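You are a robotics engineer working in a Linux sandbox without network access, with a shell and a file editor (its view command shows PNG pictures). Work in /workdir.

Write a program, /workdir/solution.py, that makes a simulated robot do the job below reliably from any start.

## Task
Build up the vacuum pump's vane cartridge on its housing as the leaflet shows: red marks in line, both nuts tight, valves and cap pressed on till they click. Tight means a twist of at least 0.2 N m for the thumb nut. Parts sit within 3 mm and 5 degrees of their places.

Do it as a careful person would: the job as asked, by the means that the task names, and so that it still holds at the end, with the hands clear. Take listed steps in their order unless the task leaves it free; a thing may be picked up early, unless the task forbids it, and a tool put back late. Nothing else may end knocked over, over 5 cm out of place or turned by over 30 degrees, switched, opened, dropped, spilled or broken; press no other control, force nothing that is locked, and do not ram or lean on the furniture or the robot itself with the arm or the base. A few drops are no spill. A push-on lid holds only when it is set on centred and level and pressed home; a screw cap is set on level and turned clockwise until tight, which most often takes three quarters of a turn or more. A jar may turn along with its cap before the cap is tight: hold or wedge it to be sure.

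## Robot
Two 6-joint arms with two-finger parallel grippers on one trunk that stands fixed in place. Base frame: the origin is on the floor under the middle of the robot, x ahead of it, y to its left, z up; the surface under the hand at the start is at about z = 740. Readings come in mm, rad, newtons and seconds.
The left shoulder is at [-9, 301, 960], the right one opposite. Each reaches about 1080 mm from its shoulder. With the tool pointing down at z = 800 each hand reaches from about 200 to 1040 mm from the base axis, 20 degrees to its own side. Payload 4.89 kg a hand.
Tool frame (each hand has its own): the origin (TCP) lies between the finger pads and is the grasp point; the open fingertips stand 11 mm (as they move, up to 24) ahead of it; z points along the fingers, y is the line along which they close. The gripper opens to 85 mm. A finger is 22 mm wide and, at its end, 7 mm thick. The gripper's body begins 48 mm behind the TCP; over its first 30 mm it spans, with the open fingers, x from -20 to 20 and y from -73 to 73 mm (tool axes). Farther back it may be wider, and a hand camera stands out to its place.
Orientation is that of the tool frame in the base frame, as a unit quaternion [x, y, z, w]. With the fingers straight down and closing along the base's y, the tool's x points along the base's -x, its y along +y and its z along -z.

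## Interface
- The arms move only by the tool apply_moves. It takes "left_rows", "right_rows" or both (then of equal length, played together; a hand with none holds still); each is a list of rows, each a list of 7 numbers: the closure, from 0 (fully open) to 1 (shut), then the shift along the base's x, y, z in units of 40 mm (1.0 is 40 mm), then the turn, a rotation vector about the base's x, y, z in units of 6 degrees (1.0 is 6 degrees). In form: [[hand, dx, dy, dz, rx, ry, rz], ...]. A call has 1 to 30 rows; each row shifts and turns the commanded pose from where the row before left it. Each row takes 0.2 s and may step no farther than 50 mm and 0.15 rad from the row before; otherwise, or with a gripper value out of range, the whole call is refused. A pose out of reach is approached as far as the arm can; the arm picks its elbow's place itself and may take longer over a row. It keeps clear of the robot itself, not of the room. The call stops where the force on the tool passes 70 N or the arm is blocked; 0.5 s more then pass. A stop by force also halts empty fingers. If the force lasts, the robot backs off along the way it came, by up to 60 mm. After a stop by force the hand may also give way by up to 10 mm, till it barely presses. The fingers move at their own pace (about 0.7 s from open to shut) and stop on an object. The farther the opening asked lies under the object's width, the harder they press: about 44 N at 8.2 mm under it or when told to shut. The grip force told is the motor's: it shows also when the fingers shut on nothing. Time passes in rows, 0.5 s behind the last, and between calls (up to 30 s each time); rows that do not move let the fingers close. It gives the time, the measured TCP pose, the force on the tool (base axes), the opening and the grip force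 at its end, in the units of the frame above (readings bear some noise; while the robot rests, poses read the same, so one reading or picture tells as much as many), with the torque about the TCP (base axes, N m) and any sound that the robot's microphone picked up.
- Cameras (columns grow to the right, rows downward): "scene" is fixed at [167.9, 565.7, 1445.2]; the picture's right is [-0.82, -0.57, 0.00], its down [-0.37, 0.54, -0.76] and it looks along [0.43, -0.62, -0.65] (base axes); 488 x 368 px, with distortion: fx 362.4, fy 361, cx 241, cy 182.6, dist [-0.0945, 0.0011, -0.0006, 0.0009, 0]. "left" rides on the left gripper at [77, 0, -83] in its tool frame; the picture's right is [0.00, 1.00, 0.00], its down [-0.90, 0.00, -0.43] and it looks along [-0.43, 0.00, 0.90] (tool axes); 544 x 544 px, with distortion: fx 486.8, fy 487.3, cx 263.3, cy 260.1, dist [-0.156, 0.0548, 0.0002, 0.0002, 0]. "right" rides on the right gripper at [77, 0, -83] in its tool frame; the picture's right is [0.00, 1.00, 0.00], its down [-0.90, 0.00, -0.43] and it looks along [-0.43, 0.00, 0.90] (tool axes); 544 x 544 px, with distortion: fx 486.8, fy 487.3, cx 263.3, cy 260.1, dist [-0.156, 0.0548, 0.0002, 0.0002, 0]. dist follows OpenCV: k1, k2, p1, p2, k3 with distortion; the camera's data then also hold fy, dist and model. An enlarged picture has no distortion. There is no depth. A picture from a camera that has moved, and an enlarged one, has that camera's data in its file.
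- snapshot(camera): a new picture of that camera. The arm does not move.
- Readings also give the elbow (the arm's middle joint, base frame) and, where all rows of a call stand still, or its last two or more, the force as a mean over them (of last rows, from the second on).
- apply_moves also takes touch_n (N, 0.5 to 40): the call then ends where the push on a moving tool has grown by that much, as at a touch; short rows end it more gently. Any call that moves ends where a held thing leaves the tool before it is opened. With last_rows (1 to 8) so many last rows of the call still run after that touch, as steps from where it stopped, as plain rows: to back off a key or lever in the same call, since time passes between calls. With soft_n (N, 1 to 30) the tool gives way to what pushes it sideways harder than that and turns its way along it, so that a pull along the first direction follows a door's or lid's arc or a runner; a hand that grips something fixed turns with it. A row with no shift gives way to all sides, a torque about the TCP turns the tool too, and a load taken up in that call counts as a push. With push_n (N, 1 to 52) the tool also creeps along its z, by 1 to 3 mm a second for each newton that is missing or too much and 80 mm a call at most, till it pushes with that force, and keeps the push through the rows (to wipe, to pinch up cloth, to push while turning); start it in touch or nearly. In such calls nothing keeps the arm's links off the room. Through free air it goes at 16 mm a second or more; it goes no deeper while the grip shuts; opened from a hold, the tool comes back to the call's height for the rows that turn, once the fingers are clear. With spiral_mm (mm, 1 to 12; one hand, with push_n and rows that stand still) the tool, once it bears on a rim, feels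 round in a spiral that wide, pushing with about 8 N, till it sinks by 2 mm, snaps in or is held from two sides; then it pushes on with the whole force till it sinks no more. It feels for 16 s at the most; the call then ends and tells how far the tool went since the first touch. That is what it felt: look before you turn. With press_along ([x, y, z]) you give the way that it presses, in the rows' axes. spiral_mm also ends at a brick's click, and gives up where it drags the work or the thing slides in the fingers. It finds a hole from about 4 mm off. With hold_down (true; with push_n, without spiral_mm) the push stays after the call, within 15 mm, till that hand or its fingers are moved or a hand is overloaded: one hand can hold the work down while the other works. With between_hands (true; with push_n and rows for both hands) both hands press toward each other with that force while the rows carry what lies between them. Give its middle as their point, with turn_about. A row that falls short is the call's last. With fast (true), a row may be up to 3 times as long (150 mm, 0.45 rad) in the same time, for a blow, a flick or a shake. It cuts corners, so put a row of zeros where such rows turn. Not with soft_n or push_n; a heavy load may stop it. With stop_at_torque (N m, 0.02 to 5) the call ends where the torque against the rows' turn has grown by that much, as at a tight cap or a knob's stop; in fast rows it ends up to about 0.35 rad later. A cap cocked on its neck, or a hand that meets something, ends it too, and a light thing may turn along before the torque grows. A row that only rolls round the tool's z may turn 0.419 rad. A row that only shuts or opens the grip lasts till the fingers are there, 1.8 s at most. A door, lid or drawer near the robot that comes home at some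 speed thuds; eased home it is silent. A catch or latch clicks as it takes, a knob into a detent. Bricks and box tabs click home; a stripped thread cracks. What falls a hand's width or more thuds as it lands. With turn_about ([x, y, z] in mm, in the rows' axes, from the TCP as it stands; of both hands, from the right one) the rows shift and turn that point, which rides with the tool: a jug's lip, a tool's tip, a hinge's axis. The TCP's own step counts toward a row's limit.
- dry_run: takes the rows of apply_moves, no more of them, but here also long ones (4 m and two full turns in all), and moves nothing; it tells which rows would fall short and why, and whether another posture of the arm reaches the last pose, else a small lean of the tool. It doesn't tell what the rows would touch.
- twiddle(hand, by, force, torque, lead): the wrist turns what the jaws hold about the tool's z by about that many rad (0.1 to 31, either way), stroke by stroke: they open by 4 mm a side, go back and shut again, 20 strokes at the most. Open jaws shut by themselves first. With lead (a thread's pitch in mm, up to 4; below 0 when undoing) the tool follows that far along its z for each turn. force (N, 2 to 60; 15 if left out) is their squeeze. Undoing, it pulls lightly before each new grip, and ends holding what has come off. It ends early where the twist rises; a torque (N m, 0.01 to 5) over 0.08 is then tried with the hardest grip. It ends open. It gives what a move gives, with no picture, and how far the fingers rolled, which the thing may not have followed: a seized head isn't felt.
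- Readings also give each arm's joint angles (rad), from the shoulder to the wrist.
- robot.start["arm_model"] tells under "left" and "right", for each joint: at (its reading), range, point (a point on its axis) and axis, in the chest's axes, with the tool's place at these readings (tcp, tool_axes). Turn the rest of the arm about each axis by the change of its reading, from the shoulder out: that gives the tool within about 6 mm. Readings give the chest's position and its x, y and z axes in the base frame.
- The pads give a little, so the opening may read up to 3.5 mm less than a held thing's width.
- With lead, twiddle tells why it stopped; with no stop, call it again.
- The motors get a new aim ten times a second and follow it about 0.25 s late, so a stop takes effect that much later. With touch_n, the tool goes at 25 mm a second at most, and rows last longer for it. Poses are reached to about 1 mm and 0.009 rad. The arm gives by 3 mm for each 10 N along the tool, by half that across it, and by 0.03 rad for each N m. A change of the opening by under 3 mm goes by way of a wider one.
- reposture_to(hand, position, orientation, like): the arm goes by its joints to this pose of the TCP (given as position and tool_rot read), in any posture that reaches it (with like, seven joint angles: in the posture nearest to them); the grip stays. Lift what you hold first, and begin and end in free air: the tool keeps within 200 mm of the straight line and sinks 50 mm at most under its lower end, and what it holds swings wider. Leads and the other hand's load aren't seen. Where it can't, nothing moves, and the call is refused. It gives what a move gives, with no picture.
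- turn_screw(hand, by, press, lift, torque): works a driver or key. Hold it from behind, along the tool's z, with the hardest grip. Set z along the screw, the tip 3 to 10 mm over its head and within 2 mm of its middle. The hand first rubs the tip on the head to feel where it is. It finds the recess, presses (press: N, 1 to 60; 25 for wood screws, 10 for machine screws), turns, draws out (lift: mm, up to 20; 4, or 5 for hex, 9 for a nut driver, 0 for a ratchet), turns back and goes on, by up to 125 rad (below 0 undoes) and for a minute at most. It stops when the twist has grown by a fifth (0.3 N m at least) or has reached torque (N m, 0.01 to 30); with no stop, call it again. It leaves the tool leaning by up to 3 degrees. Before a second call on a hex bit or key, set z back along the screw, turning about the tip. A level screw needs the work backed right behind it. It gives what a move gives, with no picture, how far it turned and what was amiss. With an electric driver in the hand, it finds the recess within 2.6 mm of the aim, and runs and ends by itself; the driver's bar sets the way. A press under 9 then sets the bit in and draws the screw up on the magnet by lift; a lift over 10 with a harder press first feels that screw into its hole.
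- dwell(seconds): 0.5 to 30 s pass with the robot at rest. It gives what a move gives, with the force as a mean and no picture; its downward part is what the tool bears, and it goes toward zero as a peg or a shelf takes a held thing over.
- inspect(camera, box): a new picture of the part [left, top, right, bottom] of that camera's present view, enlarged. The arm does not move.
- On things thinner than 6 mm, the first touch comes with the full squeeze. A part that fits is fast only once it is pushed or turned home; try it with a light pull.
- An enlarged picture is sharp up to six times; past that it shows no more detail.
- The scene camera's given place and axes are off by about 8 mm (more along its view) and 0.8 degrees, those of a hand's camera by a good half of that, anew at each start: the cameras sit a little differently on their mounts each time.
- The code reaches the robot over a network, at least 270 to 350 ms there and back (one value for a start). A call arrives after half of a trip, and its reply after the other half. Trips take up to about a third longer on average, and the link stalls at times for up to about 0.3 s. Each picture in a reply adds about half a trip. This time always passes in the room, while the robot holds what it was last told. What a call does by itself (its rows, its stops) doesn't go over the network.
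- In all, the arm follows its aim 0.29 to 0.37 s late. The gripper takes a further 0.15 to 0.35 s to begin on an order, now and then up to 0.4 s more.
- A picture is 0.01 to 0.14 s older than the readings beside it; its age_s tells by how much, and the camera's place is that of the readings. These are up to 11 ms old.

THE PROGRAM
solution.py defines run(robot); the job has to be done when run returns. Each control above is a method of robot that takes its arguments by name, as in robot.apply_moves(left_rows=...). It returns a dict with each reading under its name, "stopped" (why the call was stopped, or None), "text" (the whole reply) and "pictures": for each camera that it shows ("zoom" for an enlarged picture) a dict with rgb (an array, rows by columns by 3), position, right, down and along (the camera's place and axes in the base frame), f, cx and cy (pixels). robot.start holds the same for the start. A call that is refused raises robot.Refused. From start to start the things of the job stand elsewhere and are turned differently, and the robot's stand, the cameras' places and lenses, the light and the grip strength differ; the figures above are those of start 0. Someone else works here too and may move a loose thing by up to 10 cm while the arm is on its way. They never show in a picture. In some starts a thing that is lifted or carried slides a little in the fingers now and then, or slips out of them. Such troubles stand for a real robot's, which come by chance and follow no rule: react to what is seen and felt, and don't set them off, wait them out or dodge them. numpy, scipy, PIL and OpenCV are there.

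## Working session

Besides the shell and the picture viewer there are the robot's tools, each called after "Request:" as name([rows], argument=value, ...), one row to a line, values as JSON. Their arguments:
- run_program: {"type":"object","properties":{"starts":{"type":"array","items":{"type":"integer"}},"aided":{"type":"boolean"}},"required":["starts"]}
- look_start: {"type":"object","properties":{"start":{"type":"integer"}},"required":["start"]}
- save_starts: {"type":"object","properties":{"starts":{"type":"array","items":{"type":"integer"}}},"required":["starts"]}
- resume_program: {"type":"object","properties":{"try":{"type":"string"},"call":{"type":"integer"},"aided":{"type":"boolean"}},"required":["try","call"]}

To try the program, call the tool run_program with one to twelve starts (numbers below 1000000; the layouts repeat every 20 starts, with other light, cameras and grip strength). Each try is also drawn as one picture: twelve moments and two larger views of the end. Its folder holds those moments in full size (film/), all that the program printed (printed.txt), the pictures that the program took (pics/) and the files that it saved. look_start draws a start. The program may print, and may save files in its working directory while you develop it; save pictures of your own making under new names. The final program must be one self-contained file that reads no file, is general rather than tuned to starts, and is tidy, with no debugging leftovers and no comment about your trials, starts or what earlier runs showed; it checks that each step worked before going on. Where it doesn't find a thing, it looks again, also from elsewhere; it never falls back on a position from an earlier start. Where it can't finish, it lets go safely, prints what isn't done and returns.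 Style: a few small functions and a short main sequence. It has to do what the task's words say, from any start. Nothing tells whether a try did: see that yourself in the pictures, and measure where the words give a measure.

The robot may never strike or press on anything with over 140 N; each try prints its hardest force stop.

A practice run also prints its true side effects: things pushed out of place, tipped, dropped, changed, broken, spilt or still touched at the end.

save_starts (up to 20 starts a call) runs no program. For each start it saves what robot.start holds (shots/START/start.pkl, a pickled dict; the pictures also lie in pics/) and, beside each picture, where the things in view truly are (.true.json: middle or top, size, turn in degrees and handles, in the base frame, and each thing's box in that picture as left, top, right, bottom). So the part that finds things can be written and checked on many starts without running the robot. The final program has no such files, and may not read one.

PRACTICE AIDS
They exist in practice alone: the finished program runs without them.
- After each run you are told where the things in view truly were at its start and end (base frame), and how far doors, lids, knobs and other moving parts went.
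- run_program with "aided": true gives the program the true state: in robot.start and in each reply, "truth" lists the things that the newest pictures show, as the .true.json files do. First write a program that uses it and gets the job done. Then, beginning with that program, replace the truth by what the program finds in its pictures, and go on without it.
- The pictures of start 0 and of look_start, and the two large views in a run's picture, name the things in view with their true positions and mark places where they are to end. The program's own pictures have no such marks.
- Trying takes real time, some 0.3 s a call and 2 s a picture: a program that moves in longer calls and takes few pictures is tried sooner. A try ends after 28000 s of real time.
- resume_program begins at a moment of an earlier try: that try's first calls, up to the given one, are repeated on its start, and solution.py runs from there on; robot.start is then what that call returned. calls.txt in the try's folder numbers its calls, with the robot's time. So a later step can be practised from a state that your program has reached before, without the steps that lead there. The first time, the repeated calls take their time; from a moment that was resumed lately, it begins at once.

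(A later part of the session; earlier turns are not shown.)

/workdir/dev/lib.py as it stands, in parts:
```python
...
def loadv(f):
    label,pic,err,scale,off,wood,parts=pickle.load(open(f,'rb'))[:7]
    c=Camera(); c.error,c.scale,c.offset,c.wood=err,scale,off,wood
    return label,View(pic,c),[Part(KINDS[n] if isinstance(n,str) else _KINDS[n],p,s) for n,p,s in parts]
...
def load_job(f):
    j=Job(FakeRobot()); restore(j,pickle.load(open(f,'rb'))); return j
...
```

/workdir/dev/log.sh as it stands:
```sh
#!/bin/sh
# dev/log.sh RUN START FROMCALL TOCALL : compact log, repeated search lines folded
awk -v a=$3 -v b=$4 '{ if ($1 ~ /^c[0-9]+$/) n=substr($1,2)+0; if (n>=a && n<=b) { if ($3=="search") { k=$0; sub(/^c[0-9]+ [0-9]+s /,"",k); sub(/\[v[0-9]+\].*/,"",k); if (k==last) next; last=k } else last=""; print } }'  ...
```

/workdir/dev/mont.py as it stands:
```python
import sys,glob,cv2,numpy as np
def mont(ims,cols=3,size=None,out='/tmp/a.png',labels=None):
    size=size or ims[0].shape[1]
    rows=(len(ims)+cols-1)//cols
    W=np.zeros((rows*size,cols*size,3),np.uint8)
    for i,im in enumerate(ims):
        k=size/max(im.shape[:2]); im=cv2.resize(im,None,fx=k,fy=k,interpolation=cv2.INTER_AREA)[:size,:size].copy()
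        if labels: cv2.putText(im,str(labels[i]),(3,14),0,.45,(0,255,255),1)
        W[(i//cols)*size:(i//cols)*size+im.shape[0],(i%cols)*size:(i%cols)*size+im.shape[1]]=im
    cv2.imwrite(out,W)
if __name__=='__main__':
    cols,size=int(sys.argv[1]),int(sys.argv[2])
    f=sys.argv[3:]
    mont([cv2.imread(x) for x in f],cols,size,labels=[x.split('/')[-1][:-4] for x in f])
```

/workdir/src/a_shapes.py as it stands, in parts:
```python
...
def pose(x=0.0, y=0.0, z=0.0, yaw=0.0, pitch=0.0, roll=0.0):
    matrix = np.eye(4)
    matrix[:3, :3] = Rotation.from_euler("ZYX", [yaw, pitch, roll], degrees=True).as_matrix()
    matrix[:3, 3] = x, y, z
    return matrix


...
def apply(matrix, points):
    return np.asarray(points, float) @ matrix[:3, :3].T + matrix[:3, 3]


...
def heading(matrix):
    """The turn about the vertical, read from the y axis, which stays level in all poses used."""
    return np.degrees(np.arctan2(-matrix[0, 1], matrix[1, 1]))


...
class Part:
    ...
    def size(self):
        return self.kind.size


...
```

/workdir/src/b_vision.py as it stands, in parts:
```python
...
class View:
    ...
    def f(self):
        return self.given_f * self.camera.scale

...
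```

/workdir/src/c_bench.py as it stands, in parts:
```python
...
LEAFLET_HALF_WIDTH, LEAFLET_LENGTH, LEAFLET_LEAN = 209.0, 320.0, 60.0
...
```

```bash
cd /workdir && dev/log.sh 014 42 52 79 170; echo; dev/log.sh 014 55 71 193 170; echo; dev/log.sh 014 46 139 214 170;  echo; dev/log.sh 014 50 49 65 170
```

```text
c53 131s look bearing cap 12 right [ 507.1 -322.87 739.46] [0.78 0.18 0. ] 0.75 [v1]
c56 136s gripped 23.60 room 6.00 grip [ 0. 0. 27.94] 0 37.30 slip [1.02 0.08 0.4 ] 
c57 140s ! apply_moves [('heard', 'thud')] 
c57 140s DROPPED bearing cap 6 [ 639. -157.1 907.3] 
c61 147s search bearing cap [] [v2] T:[]
c72 174s search bearing cap [((12.15, 12.15, 12.15, 12), ([ 552., -300., 739.]), 0.69)] [v9] T:[]
c75 180s plan (12.15, 12.15, 12.15, 12) [ 552.99 -299.49 739.46] -0.00 right plain direct 
c77 186s look bearing cap 12 right [ 552.99 -299.49 739.46] [0.81 0.24 0. ] 0.60 [v10]
c79 189s RESULT bearing cap OK 100 [] 
c79 189s == step 0 shaft seal 
c79 189s == TEST dowel pin 

c73 167s plan (7, 7, 7, 12) [883.71 -61.47 739.52] -0.00 right plain direct 
c75 172s look exhaust valve 12 right [883.71 -61.47 739.52] [0.29 0.12 0. ] 0.98 [v4]
c80 182s gripped 4.80 room 6.00 grip [ 0. 0. 30.2] 0 27 slip [-0.21 0.03 -0.52] 
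the fingers missed the exhaust valve
c84 188s search exhaust valve [((7, 7, 7, 12), ([ 793., -142., 740.]), 0.91)] [v5] T:[([793.0, -141.0, 746.0], 0)]
c85 188s search exhaust valve [((7, 7, 7, 12), ([ 793., -142., 740.]), 0.93)] [v6] T:[([793.0, -141.0, 746.0], 0)]
c89 200s search exhaust valve [((7, 7, 7, 12), ([ 793., -142., 740.]), 0.9)] [v8] T:[([793.0, -141.0, 746.0], 0)]
c90 200s search exhaust valve [((7, 7, 7, 12), ([ 793., -142., 740.]), 0.94)] [v9] T:[([793.0, -141.0, 746.0], 0)]
c92 207s search exhaust valve [((7, 7, 7, 12), ([ 793., -142., 740.]), 0.88), ((7, 7, 7, 12), ([ 877., -124., 740.]), 0.85)] [v10] T:[([793.0, -141.0, 746.0], 0)]
c95 219s plan (7, 7, 7, 12) [ 793.29 -141.68 739.52] -0.00 right plain direct 
c97 230s look exhaust valve 12 right [ 793.29 -141.68 739.52] [0.05 0.79 0. ] 0.95 [v11]
c101 236s gripped 13.90 room 4.51 grip [-5.44 0. 30.2 ] 0 27 slip [0.32 0.03 0.88] 
c102 239s ! apply_moves [('heard', 'thud')] 
c102 239s DROPPED exhaust valve 5 [ 814.7 -100.5 912.4] 
c106 247s search exhaust valve [((7, 7, 7, 12), ([ 905., -124., 740.]), 0.65)] [v12] T:[([905.0, -123.0, 747.0], 90)]
c107 247s search exhaust valve [((7, 7, 7, 12), ([ 905., -124., 740.]), 0.56)] [v13] T:[([905.0, -123.0, 747.0], 90)]
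c112 259s search exhaust valve [((7, 7, 7, 12), ([ 891., -114., 740.]), 0.55), ((7, 7, 7, 12), ([ 906., -125., 740.]), 0.51)] [v16] T:[([905.0, -123.0, 747.0], 90)]
c115 269s plan (7, 7, 7, 12) [ 891.01 -113.98 739.52] -0.00 right plain direct 
c117 278s look exhaust valve 12 right [ 891.01 -113.98 739.52] [ 1.55 -0.35 0. ] 0.35 [v17]
the exhaust valve is not where it seemed to be
c121 288s search exhaust valve [((6.0, 7, 0.5, 14), ([ 905., -124., 740.]), 0.7), ((7, 7, 7, 12), ([ 891., -115., 740.]), 0.61)] [v18] T:[([905.0, -123.0, 747.0], 90)]
c124 295s plan (6.0, 7, 0.5, 14) [ 904.92 -123.71 739.52] -173.86 right None None 
c124 295s drag exhaust valve [ 904.92 -123.71 739.52] [ 904.92 -123.71 777.44] [-26.77 -36.17 0. ] 
c126 307s look exhaust valve 14 right [ 904.92 -123.71 739.52] [0.23 0.04 0. ] 0.60 [v19]
c130 320s dragged [-26.75 -36.23 -10.74] 
c133 326s search exhaust valve [((7, 7, 7, 12), ([ 895., -135., 740.]), 0.91), ((7, 7, 7, 12), ([ 891., -115., 740.]), 0.55)] [v20] T:[]
c136 334s plan (7, 7, 7, 12) [ 895.28 -134.22 739.52] -0.00 right plain direct 
c138 343s look exhaust valve 12 right [ 895.28 -134.22 739.52] [-0.09 0.69 0. ] 0.89 [v21]
c140 345s RESULT exhaust valve OK 186 [] 
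c140 345s == step 0 shaft seal 
c140 345s == TEST short vane 
c142 353s plan (6.25, 1.95, 0.5, 15.6) [761.84 -41.14 739.52] 84.71 right plain ((105.0), (-255.0)) 
c144 358s look short vane 15.60 right [761.84 -41.14 739.52] [0.76 0.11 0. ] 0.78 [v22]
c147 364s gripped 12.60 room 4.34 grip [-9. 0. 31.3] 0 25.50 slip [-0.32 -0.52 -0.02] 
c149 368s in hand 12.60 [-0.53 0.05 -0.06] [-0.03 -2.61 0.11] 0.71 [ 2.5 -0. 2.42] [ 0.2 16.47 -0.47] 0.75 [v23]
c151 374s lowered 0.20 
c155 381s plan (6.25, 1.95, 0.5, 15.6) [ 561.06 -163.39 739.52] 99.85 right plain direct 
c157 386s look short vane 15.60 right [ 561.06 -163.39 739.52] [-0.36 1.08 0. ] 0.87 [v24]
c160 391s gripped 4.10 room 6.00 grip [-5. 0. 31.11] 0 16.90 slip [ 0.09 0.6 -0.83] 
c161 393s ! apply_moves [('heard', 'thud')] 
c161 393s DROPPED short vane 3 [ 582.1 -155.3 910.5] 
c165 400s search short vane [((7.8, 1.95, 0.5, 12.5), ([ 721., -213., 740.]), 0.69), ((6.25, 1.95, 0.5, 15.6), ([ 901., -368., 740.]), 0.67), ((6.25, 1.95, 0.5, 15.6), ([
c168 406s plan (6.25, 1.95, 0.5, 15.6) [ 587.26 -153.5 739.52] 97.46 right plain direct 
c170 414s look short vane 15.60 right [ 587.26 -153.5 739.52] [-4.31 -1.6 0. ] 0.20 [v26]
the short vane is not where it seemed to be
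c174 422s search short vane [((6.25, 1.95, 0.5, 15.6), ([ 901., -368., 740.]), 0.5)] [v27] T:[([588.0, -153.0, 742.0], 90), ([902.0, -367.0, 748.0], 0)]
c186 462s search short vane [((7.8, 1.95, 0.5, 12.5), ([ 725., -215., 740.]), 0.76), ((6.25, 1.95, 0.5, 15.6), ([ 901., -368., 740.]), 0.5)] [v35] T:[([588.0, -153.0, 742
c189 470s plan (6.25, 1.95, 0.5, 15.6) [ 900.74 -367.88 739.52] 103.25 right plain direct 
c191 478s look short vane 15.60 right [ 900.74 -367.88 739.52] [1.36 0.64 0. ] 0.85 [v36]
c193 480s RESULT short vane OK 135 [([588.0, -153.0, 742.0], 90), ([902.0, -367.0, 748.0], 0)] 
c193 480s == step 0 shaft seal 
c193 480s == TEST tall vane 

c139 293s RESULT short vane OK 72 [([556.0, -74.0, 748.0], 0)] 
c139 293s == step 0 shaft seal 
c139 293s == TEST thumb nut 
c141 298s plan (12.45, 12.45, 12.45, 15) [ 665.45 -373.57 739.14] -0.00 right plain direct 
c143 301s look thumb nut 15 right [ 665.45 -373.57 739.14] [ 0.34 -0.2 0. ] 0.73 [v15]
c146 307s gripped 24.50 room 6.00 grip [ 0. -0. 29.91] 0 37.90 slip [-0.34 0.37 0.46] 
c147 310s ! apply_moves [('heard', 'thud')] 
c147 310s DROPPED thumb nut 3 [ 677.3 -287.3 910. ] 
c151 315s search thumb nut [((12.45, 12.45, 12.45, 15), ([ 605., -287., 739.]), 0.7), ((12.45, 12.45, 12.45, 15), ([ 694., -347., 739.]), 0.65)] [v16] T:[([605.0, -287.0,
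c154 318s plan (12.45, 12.45, 12.45, 15) [ 697.17 -347.88 739.14] -0.00 right turn ((75.0), (-225.0)) 
c156 325s look thumb nut 15 right [ 697.17 -347.88 739.14] [-0.09 -0.31 0. ] 0.80 [v17]
the fingers met something beside the thumb nut
c166 355s plan (12.45, 12.45, 12.45, 15) [ 697.17 -347.88 739.14] -0.00 right plain ((75.0), (-225.0)) 
c168 374s look thumb nut 15 right [ 697.17 -347.88 739.14] [-0.1 -0.17 0. ] 0.63 [v18]
c171 379s gripped 24.30 room 2.58 grip [-7. 0. 26.91] 0 37.90 slip [0.37 0.01 0.46] 
c173 384s in hand 24.30 [-0.27 -0.27 -1.09] [ 0.17 -0.94 0.04] 0.69 [-4.45 -0.02 5.64] [ 0.16 -7.98 0.08] 0.40 [v19]
c175 390s lowered -0.10 
c180 398s plan (12.45, 12.45, 12.45, 15) [ 491.16 -134.81 739.14] 90.08 right turn ((75.0), (-225.0)) 
c182 404s look thumb nut 15 right [ 491.16 -134.81 739.14] [0.13 0.25 0. ] 0.78 [v20]
c185 410s gripped 24.10 room 6.00 grip [-12.09 0. 24.44] 55 37.90 slip [-0.01 0.53 -0.03] 
c188 419s in hand 24.10 [ 0.45 -0.25 -0.45] [-0.01 -0.54 -0.02] 0.73 [ 0.74 -0.28 0.6 ] [ 0.08 10.71 0.15] 0.83 [v21]
c190 425s lowered 0.16 
c195 435s plan (7.5, 12.45, 0.5, 24.9) [ 491.16 -134.81 739.14] 90.08 right turn ((90.0), (-225.0)) 
c197 442s look thumb nut 24.90 right [ 491.16 -134.81 739.14] [-1.18 -0.75 0. ] 0.55 [v22]
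c201 451s gripped 23.10 room 6.00 grip [-3.5 0. 32.28] 42 37.90 slip [-0.01 -0.08 -0.35] 
c203 457s in hand 23.10 [ 0.02 0.56 -0.11] [ 0.09 0.56 -0.22] 0.48 [ 3.13 0.97 -0.57] [-0.02 -3.37 0.11] 0.37 [v23]
c205 464s lowered 0.61 
c210 471s plan (12.45, 12.45, 12.45, 15) [ 491.18 -149.81 739.14] 20.08 right plain direct 
c212 475s look thumb nut 15 right [ 491.18 -149.81 739.14] [1.03 0.08 0. ] 0.74 [v24]
c214 478s RESULT thumb nut OK 184 [([605.0, -287.0, 747.0], 0), ([492.0, -150.0, 747.0], 0)] 
c214 478s == step 0 shaft seal 
c214 478s == TEST dowel pin 

c51 120s plan (7, 7, 7, 12) [ 895.94 -298.29 739.57] -0.00 right None None 
there is no room to take the exhaust valve
c55 155s plan (7, 7, 7, 12) [ 684.06 -222.46 739.57] -0.00 right plain direct 
c57 158s look exhaust valve 12 right [ 684.06 -222.46 739.57] [0.28 0.29 0. ] 0.93 [v1]
c60 163s gripped 14.00 room 6.00 grip [ 0. 0. 30.2] 0 27 slip [-0.56 0.01 0.23] 
c61 165s ! apply_moves [('heard', 'thud')] 
c61 165s DROPPED exhaust valve 3 [ 702.6 -151.5 909.7] 
c65 170s RESULT exhaust valve NOTFOUND 87 [([896.0, -299.0, 746.0], 0)] 
c65 170s == step 0 shaft seal 
c65 170s == TEST tall rotor 
```

```bash
cd /workdir && export OMP_NUM_THREADS=1 OPENBLAS_NUM_THREADS=1 && ls runs/014_start50 | head -30; ls runs/014_start50/pics | head -30; cat > /tmp/t.py <<'E'
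exec(open('/workdir/dev/lib.py').read())
import glob
for d in sorted(glob.glob('runs/014_*')):
    j=load_job(sorted(glob.glob(d+'/state_*.pkl'))[0]); b=j.bench
    L=b.leaflet; foot=apply(L.pose,(0,-LEAFLET_LENGTH/2,200))
    print(d,b.housing[:3,3],foot,round(heading(L.pose)),[w.pose[:2,3] for w in b.walls],len(b.parts),[(c.pose[:2,3].round(),np.round(c.size[:2])) for c in b.clutter if c.pose[1,3]<340])
E
python3 /tmp/t.py
```

```text
calls.txt
film
film.png
pics
printed.txt
solution.py
state_0048.pkl
state_0065.pkl
state_0085.pkl
state_0105.pkl
state_0210.pkl
state_0229.pkl
state_0248.pkl
v001.jpg
v001.pkl
v002.jpg
v002.pkl
v003.jpg
v003.pkl
v004.jpg
v004.pkl
v005.jpg
v005.pkl
v006.jpg
v006.pkl
v007.jpg
v007.pkl
v008.jpg
v008.pkl
v009.jpg
000_left.json
000_left.png
000_right.json
000_right.png
000_scene.json
000_scene.png
003_right.json
003_right.png
006_right.json
006_right.png
009_right.json
009_right.png
011_right.json
011_right.png
014_right.json
014_right.png
016_right.json
016_right.png
019_right.json
019_right.png
021_right.json
021_right.png
024_zoom.json
024_zoom.png
026_zoom.json
026_zoom.png
029_zoom.json
029_zoom.png
031_zoom.json
031_zoom.png
runs/014_start41 [715.94 -59.87 779.87] [839.93 -52.81 739.87] -89 [array([1144.,    0.]), array([   0., -692.])] 20 []
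runs/014_start42 [715.92 -59.77 779.46] [809.92 -37.79 739.46] -85 [array([1144.,    0.]), array([   0., -692.])] 20 []
runs/014_start44 [816.04 -59.68 779.73] [956.05 -46.8  739.73] -90 [array([1244.,    0.]), array([   0., -692.])] 20 []
runs/014_start46 [716.06 -59.51 779.14] [822.07 -67.37 739.14] -92 [array([1144.,    0.]), array([   0., -692.])] 20 []
runs/014_start47 [ 716.12 -159.57  779.93] [ 846.12 -161.48  739.93] -90 [array([1144.,    0.]), array([   0., -788.])] 21 [(array([577., 302.]), array([23., 23.])), (array([678., 316.]), array([25., 24.]))]
runs/014_start50 [716.19 -59.86 779.57] [846.2  -61.37 739.57] -90 [array([1144.,    0.]), array([   0., -692.])] 20 []
runs/014_start52 [816.25 -59.86 779.85] [952.25 -64.81 739.85] -92 [array([1244.,    0.]), array([   0., -692.])] 19 [(array([ 950., -333.]), array([6., 9.]))]
runs/014_start53 [715.73 -59.48 779.91] [845.73 -58.35 739.91] -90 [array([1144.,    0.]), array([   0., -692.])] 20 []
runs/014_start55 [815.99 -60.29 779.52] [933.98 -62.76 739.52] -92 [array([1244.,    0.]), array([   0., -696.])] 19 [(array([ 908., -370.]), array([7., 7.]))]
runs/014_start58 [ 715.81 -109.85  779.86] [ 845.81 -111.64  739.86] -90 [array([1144.,    0.]), array([   0., -740.])] 20 [(array([683., 331.]), array([4., 1.]))]
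runs/014_start59 [ 715.81 -109.5   779.8 ] [ 851.84 -123.19  739.8 ] -90 [array([1144.,    0.]), array([   0., -740.])] 22 [(array([684., 333.]), array([9., 2.]))]
```

View /workdir/runs/014_start50/film.png

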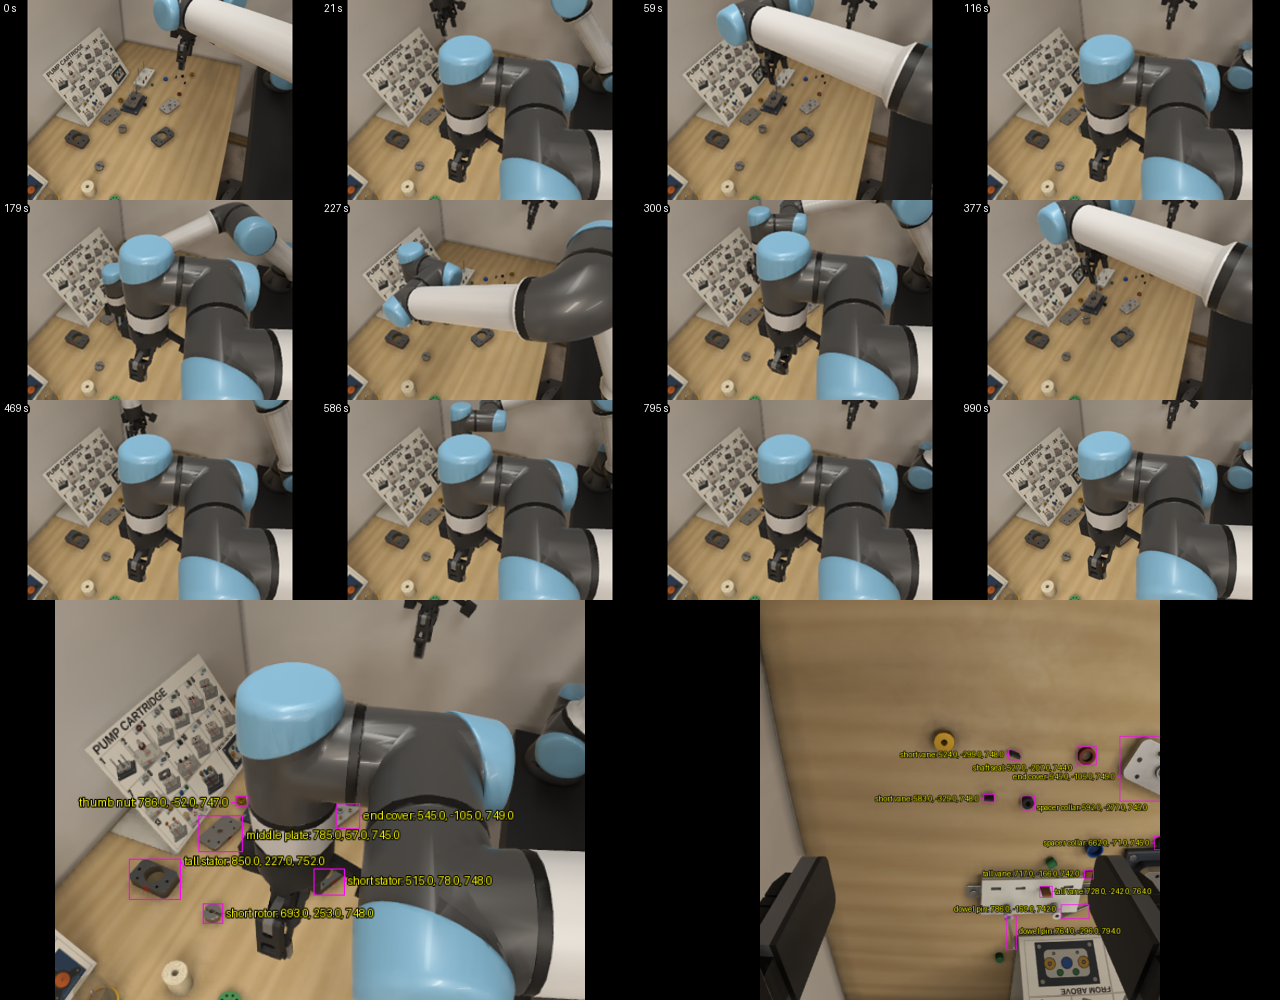

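```bash
cd /workdir && grep -h " look bearing cap\| look shaft seal" runs/014_start{42,46,50,52,53,55}/printed.txt | cut -c1-140; grep -H " look tall vane" runs/014_start{47,52,53,55}/printed.txt | cut -c6-170; cat > dev/raw.py <<'E'
exec(open('/workdir/dev/lib.py').read())
fs=sys.argv[3:]; mont([loadv('runs/'+f.replace(':','/v')+'.pkl')[1].rgb[...,::-1] for f in fs],int(sys.argv[1]),int(sys.argv[2]),labels=fs)
E
```

```text
c53 131s look bearing cap 12 right [ 507.1  -322.87  739.46] [0.78 0.18 0.  ] 0.75 [v1]
c77 186s look bearing cap 12 right [ 552.99 -299.49  739.46] [0.81 0.24 0.  ] 0.60 [v10]
c72 166s look bearing cap 12 right [ 541.   -279.84  739.14] [ 0.56 -0.2   0.  ] 0.88 [v4]
c85 187s look bearing cap 12 right [ 540.11 -251.04  739.14] [ 0.17 -0.4   0.  ] 0.68 [v6]
c91 196s look shaft seal 8 right [ 662.15 -267.6   739.14] [ 0.65 -0.16  0.  ] 0.90 [v7]
c104 219s look shaft seal 8 right [ 669.07 -236.08  739.14] [ 0.53 -0.15  0.  ] 0.87 [v9]
c214 492s look bearing cap 12 right [ 632.37 -294.07  739.57] [0.57 0.06 0.  ] 0.83 [v68]
c227 513s look bearing cap 12 right [ 667.69 -174.48  739.57] [0.58 0.36 0.  ] 0.57 [v70]
c261 646s look bearing cap 12 right [657.81 -21.41 739.85] [0.07 0.14 0.  ] 0.85 [v104]
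c274 670s look bearing cap 12 right [707.57  -9.32 739.85] [0.36 0.24 0.  ] 0.58 [v106]
c53 127s look shaft seal 8 right [ 582.98 -127.48  739.91] [ 0.64 -0.11  0.  ] 0.88 [v1]
c67 153s look shaft seal 8 right [630.12 -56.43 739.91] [0.55 0.12 0.  ] 0.90 [v3]
c324 789s look bearing cap 12 right [ 698.67 -351.89  739.52] [0.36 0.27 0.  ] 0.85 [v93]
c337 813s look bearing cap 12 right [ 715.36 -311.81  739.52] [0.48 0.27 0.  ] 0.85 [v95]
014_start47/printed.txt:c72 166s look tall vane 23.60 right [ 727.53 -305.22  751.93] [ 0.47 -0.67  0.  ] 0.79 [v4]
014_start47/printed.txt:c105 232s look tall vane 23.60 right [ 728.36 -241.1   739.93] [-0.49 -0.8   0.  ] 0.69 [v18]
014_start52/printed.txt:c197 521s look tall vane 23.60 right [ 828.06 -205.74  751.85] [-0.29  0.13  0.  ] 0.83 [v68]
014_start52/printed.txt:c255 636s look tall vane 23.60 right [ 750.33 -248.55  739.85] [-0.67  1.5   0.  ] 0.75 [v103]
014_start52/printed.txt:c280 682s look tall vane 23.60 right [ 828.09 -241.74  751.85] [-0.2   0.11  0.  ] 0.83 [v107]
014_start52/printed.txt:c345 826s look tall vane 23.60 right [ 676.72 -275.99  739.85] [-0.58  0.62  0.  ] 0.11 [v148]
014_start52/printed.txt:c429 996s look tall vane 23.60 right [ 750.27 -248.15  739.85] [-0.57  1.29  0.  ] 0.65 [v205]
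014_start53/printed.txt:c230 730s look tall vane 23.60 right [ 727.57 -205.79  751.91] [0.59 0.66 0.  ] 0.81 [v83]
014_start53/printed.txt:c265 804s look tall vane 3.90 right [ 725.23 -172.61  739.91] [ 0.05 -0.53  0.  ] 0.52 [v101]
014_start53/printed.txt:c298 878s look tall vane 23.60 right [ 710.38 -171.45  739.91] [-3.19 -3.21  0.  ] 0.28 [v119]
014_start53/printed.txt:c308 901s look tall vane 23.60 right [ 727.57 -241.79  751.91] [ 0.09 -0.02  0.  ] 0.78 [v122]
014_start55/printed.txt:c197 492s look tall vane 23.60 right [ 827.5  -207.24  751.52] [0.5  1.25 0.  ] 0.80 [v37]
014_start55/printed.txt:c220 546s look tall vane 23.60 right [ 907.64 -152.19  739.52] [2.51 4.34 0.  ] 0.34 [v45]
014_start55/printed.txt:c237 584s look tall vane 23.60 right [ 907.89 -152.09  739.52] [ 1.86 -0.2   0.  ] 0.31 [v53]
014_start55/printed.txt:c298 737s look tall vane 23.60 right [ 827.34 -243.24  751.52] [0.77 1.37 0.  ] 0.81 [v89]
```

```bash
cd /workdir && export OMP_NUM_THREADS=1 OPENBLAS_NUM_THREADS=1 && python3 dev/raw.py 5 330 014_start42:001 014_start42:010 014_start46:006 014_start50:070 014_start46:007 014_start46:009 014_start53:001 014_start53:003 014_start47:018 014_start52:103 014_start52:148 014_start53:101 014_start53:119 014_start55:045 014_start44:019 014_start44:005 014_start55:019 014_start55:021 014_start46:020 014_start46:022
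```

```text
(no output)
```

View /tmp/a.png

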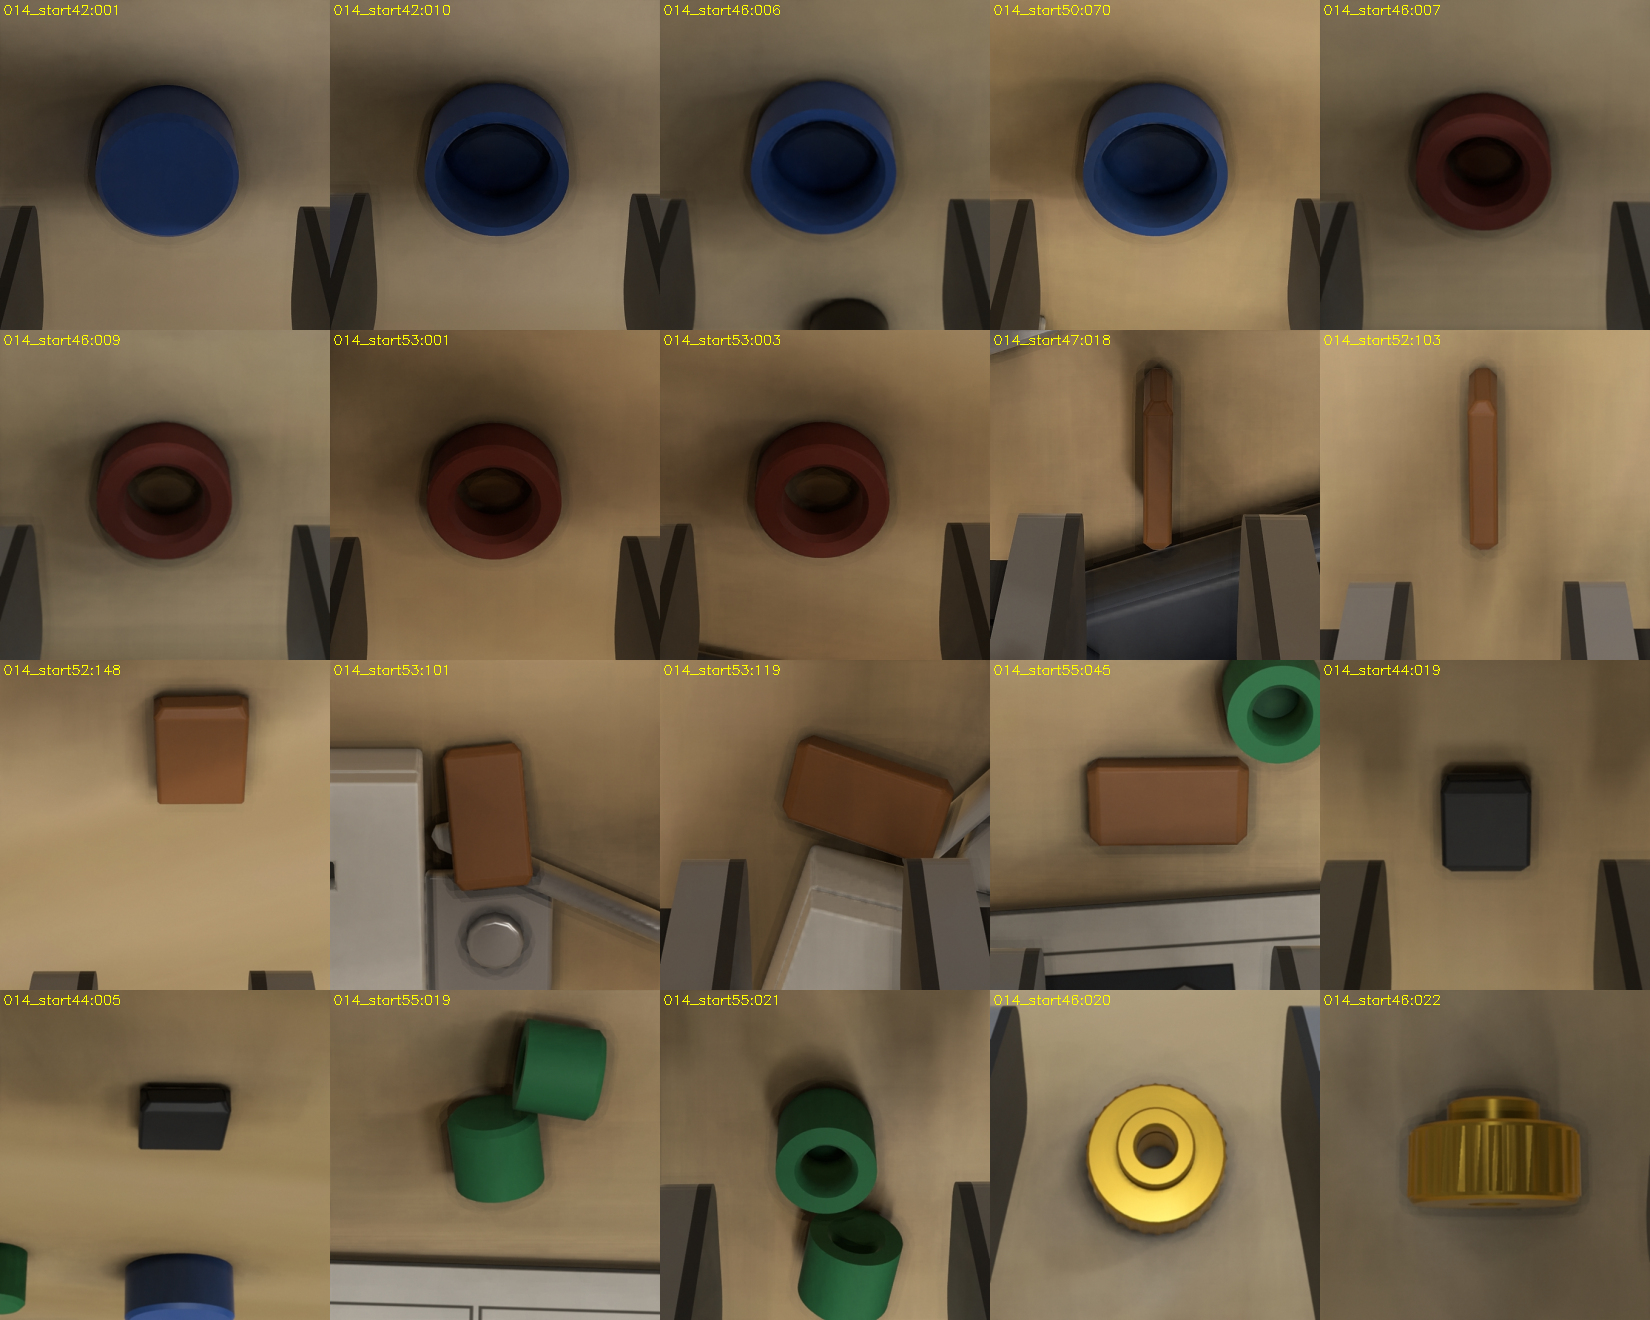

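```bash
cd /workdir && export OMP_NUM_THREADS=1 OPENBLAS_NUM_THREADS=1 && python3 dev/raw.py 3 544 014_start46:001 014_start46:002 014_start46:003 014_start47:001 014_start47:003 014_start44:116; dev/log.sh 014 46 49 67; dev/log.sh 014 47 107 154;  dev/log.sh 014 44 351 387
```

```text
c50 119s plan (48.0, 29.0, 11.0, 24.0) [498.32 202.62 739.14] 66.48 left plain direct 
c52 123s look tall stator 24.00 left [498.32 202.62 739.14] [-0.23 0.59 0. ] 0.66 [v1]
c55 130s gripped 58.00 room 6.00 grip [ 0. 0. 27.68] 0 71.00 slip [0.57 0.94 0.41] 
c56 132s ! apply_moves [('heard', 'thud')] 
c56 132s DROPPED tall stator 3 [520.8 176.9 908.5] 
c60 138s search tall stator [((48.0, 29.0, 11.0, 24.0), ([558., 170., 739.]), 0.81)] [v2] T:[([558.0, 169.0, 752.0], 180)]
c63 146s plan (48.0, 29.0, 11.0, 24.0) [558.12 169.57 739.14] -114.15 left plain direct 
c65 153s look tall stator 24.00 left [558.12 169.57 739.14] [0.03 0.19 0. ] 0.61 [v3]
c67 156s RESULT tall stator OK 70 [([558.0, 169.0, 752.0], 180)] 
c67 156s == step 0 shaft seal 
c67 156s == TEST bearing cap 
c107 235s RESULT tall vane OK 80 [([728.0, -241.0, 746.0], 90), ([728.0, -342.0, 764.0], 0)] 
c107 235s == step 0 shaft seal 
c107 235s == TEST tall stator 
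c109 238s plan (48.0, 29.0, 11.0, 24.0) [ 601.61 -171.64 739.93] -133.20 right plain direct 
c111 242s look tall stator 24.00 right [ 601.61 -171.64 739.93] [0.38 0.47 0. ] 0.71 [v19]
c114 249s gripped 57.90 room 6.00 grip [ 0. -0. 27.68] 0 71.00 slip [-0.85 -1.09 -0.3 ] 
c115 252s DROPPED tall stator 6 [ 698.2 -161.4 907.4] 
c119 259s search tall stator [((48.0, 29.0, 11.0, 24.0), ([ 636., -174., 740.]), 0.88)] [v20] T:[([637.0, -174.0, 752.0], 0)]
c122 269s plan (48.0, 29.0, 11.0, 24.0) [ 636.99 -173.8 739.93] -98.59 right plain ((-240.0), (-285.0)) 
c124 282s look tall stator 24.00 right [ 636.99 -173.8 739.93] [-0.33 0.88 0. ] 0.58 [v21]
c128 289s gripped 49.40 room 4.00 grip [-12. 0. 40.68] 0 66.00 slip [0.33 0.63 0.19] 
the fingers missed the tall stator
c132 297s search tall stator [((48.0, 29.0, 11.0, 24.0), ([ 635., -173., 740.]), 0.92)] [v22] T:[([635.0, -173.0, 752.0], 0)]
c135 306s plan (48.0, 29.0, 11.0, 24.0) [ 635.26 -173.32 739.93] -98.88 right plain ((-240.0), (-285.0)) 
c137 318s look tall stator 24.00 right [ 635.26 -173.32 739.93] [-0.16 0.75 0. ] 0.60 [v23]
c141 325s gripped 57.70 room 4.74 grip [-12. 0. 40.68] 0 71.00 slip [-0.65 -0.42 -0.01] 
c143 329s in hand 57.70 [ 0.9 0.01 -0.57] [-0.15 0.02 -0.09] 0.79 [ 1.15 0.01 -0.83] [-0.18 0.2 -0.12] 0.82 [v24]
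c145 335s lowered 0.20 
c150 340s plan (48.0, 29.0, 11.0, 24.0) [430.94 80.21 739.93] -139.96 right plain direct 
c152 345s look tall stator 24.00 right [430.94 80.21 739.93] [-1.1 -1.49 0. ] 0.55 [v25]
c154 348s RESULT tall stator OK 113 [([429.0, 78.0, 752.0], 0)] 
c154 348s == step 0 shaft seal 
c154 348s == TEST short vane 
c351 808s RESULT bearing cap MISSING 381 [] 
c351 808s == step 0 shaft seal 
c351 808s == TEST middle plate 
c353 815s plan (48.0, 29.0, 11.0, 10.0) [ 769.62 -200.48 739.73] 86.76 right plain ((-240.0), (-135.0)) 
c355 819s look middle plate 10.00 right [ 769.62 -200.48 739.73] [-0.22 -0.82 0. ] 0.72 [v114]
c359 826s gripped 58.00 room 5.71 grip [-36. -0. 21.68] 0 71.00 slip [-0.56 -0.32 -0.21] 
c361 832s in hand 58.00 [ 0.12 0.57 -0.01] [ 0.02 -0.08 -0.2 ] 0.08 [-0.09 0.07 3.79] [ 0.02 3.07 -0.08] 0.11 [v115]
c363 838s lowered 0.70 
c368 850s plan (48.0, 29.0, 11.0, 10.0) [679.49 178.44 739.73] -139.67 left plain direct 
c370 854s look middle plate 10.00 left [679.49 178.44 739.73] [0.18 0.52 0. ] 0.71 [v116]
c373 860s gripped 57.80 room 6.00 grip [ 0. -0. 21.68] 0 71.00 slip [ 0.43 -0.67 0.28] 
c374 863s ! apply_moves [('heard', 'thud')] 
c374 863s DROPPED middle plate 5 [757.4 44.2 906. ] 
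c379 875s search middle plate [((48.0, 29.0, 11.0, 10.0), ([703., 136., 740.]), 0.83)] [v117] T:[([703.0, 136.0, 745.0], 0)]
c383 884s plan (48.0, 29.0, 11.0, 10.0) [704.1 135.47 739.73] -129.05 left plain direct 
c385 890s look middle plate 10.00 left [704.1 135.47 739.73] [0.01 0.2 0. ] 0.72 [v118]
c387 892s RESULT middle plate OK 84 [([703.0, 136.0, 745.0], 0)] 
c387 892s == step 0 shaft seal 
c387 892s == TEST spacer collar 
```

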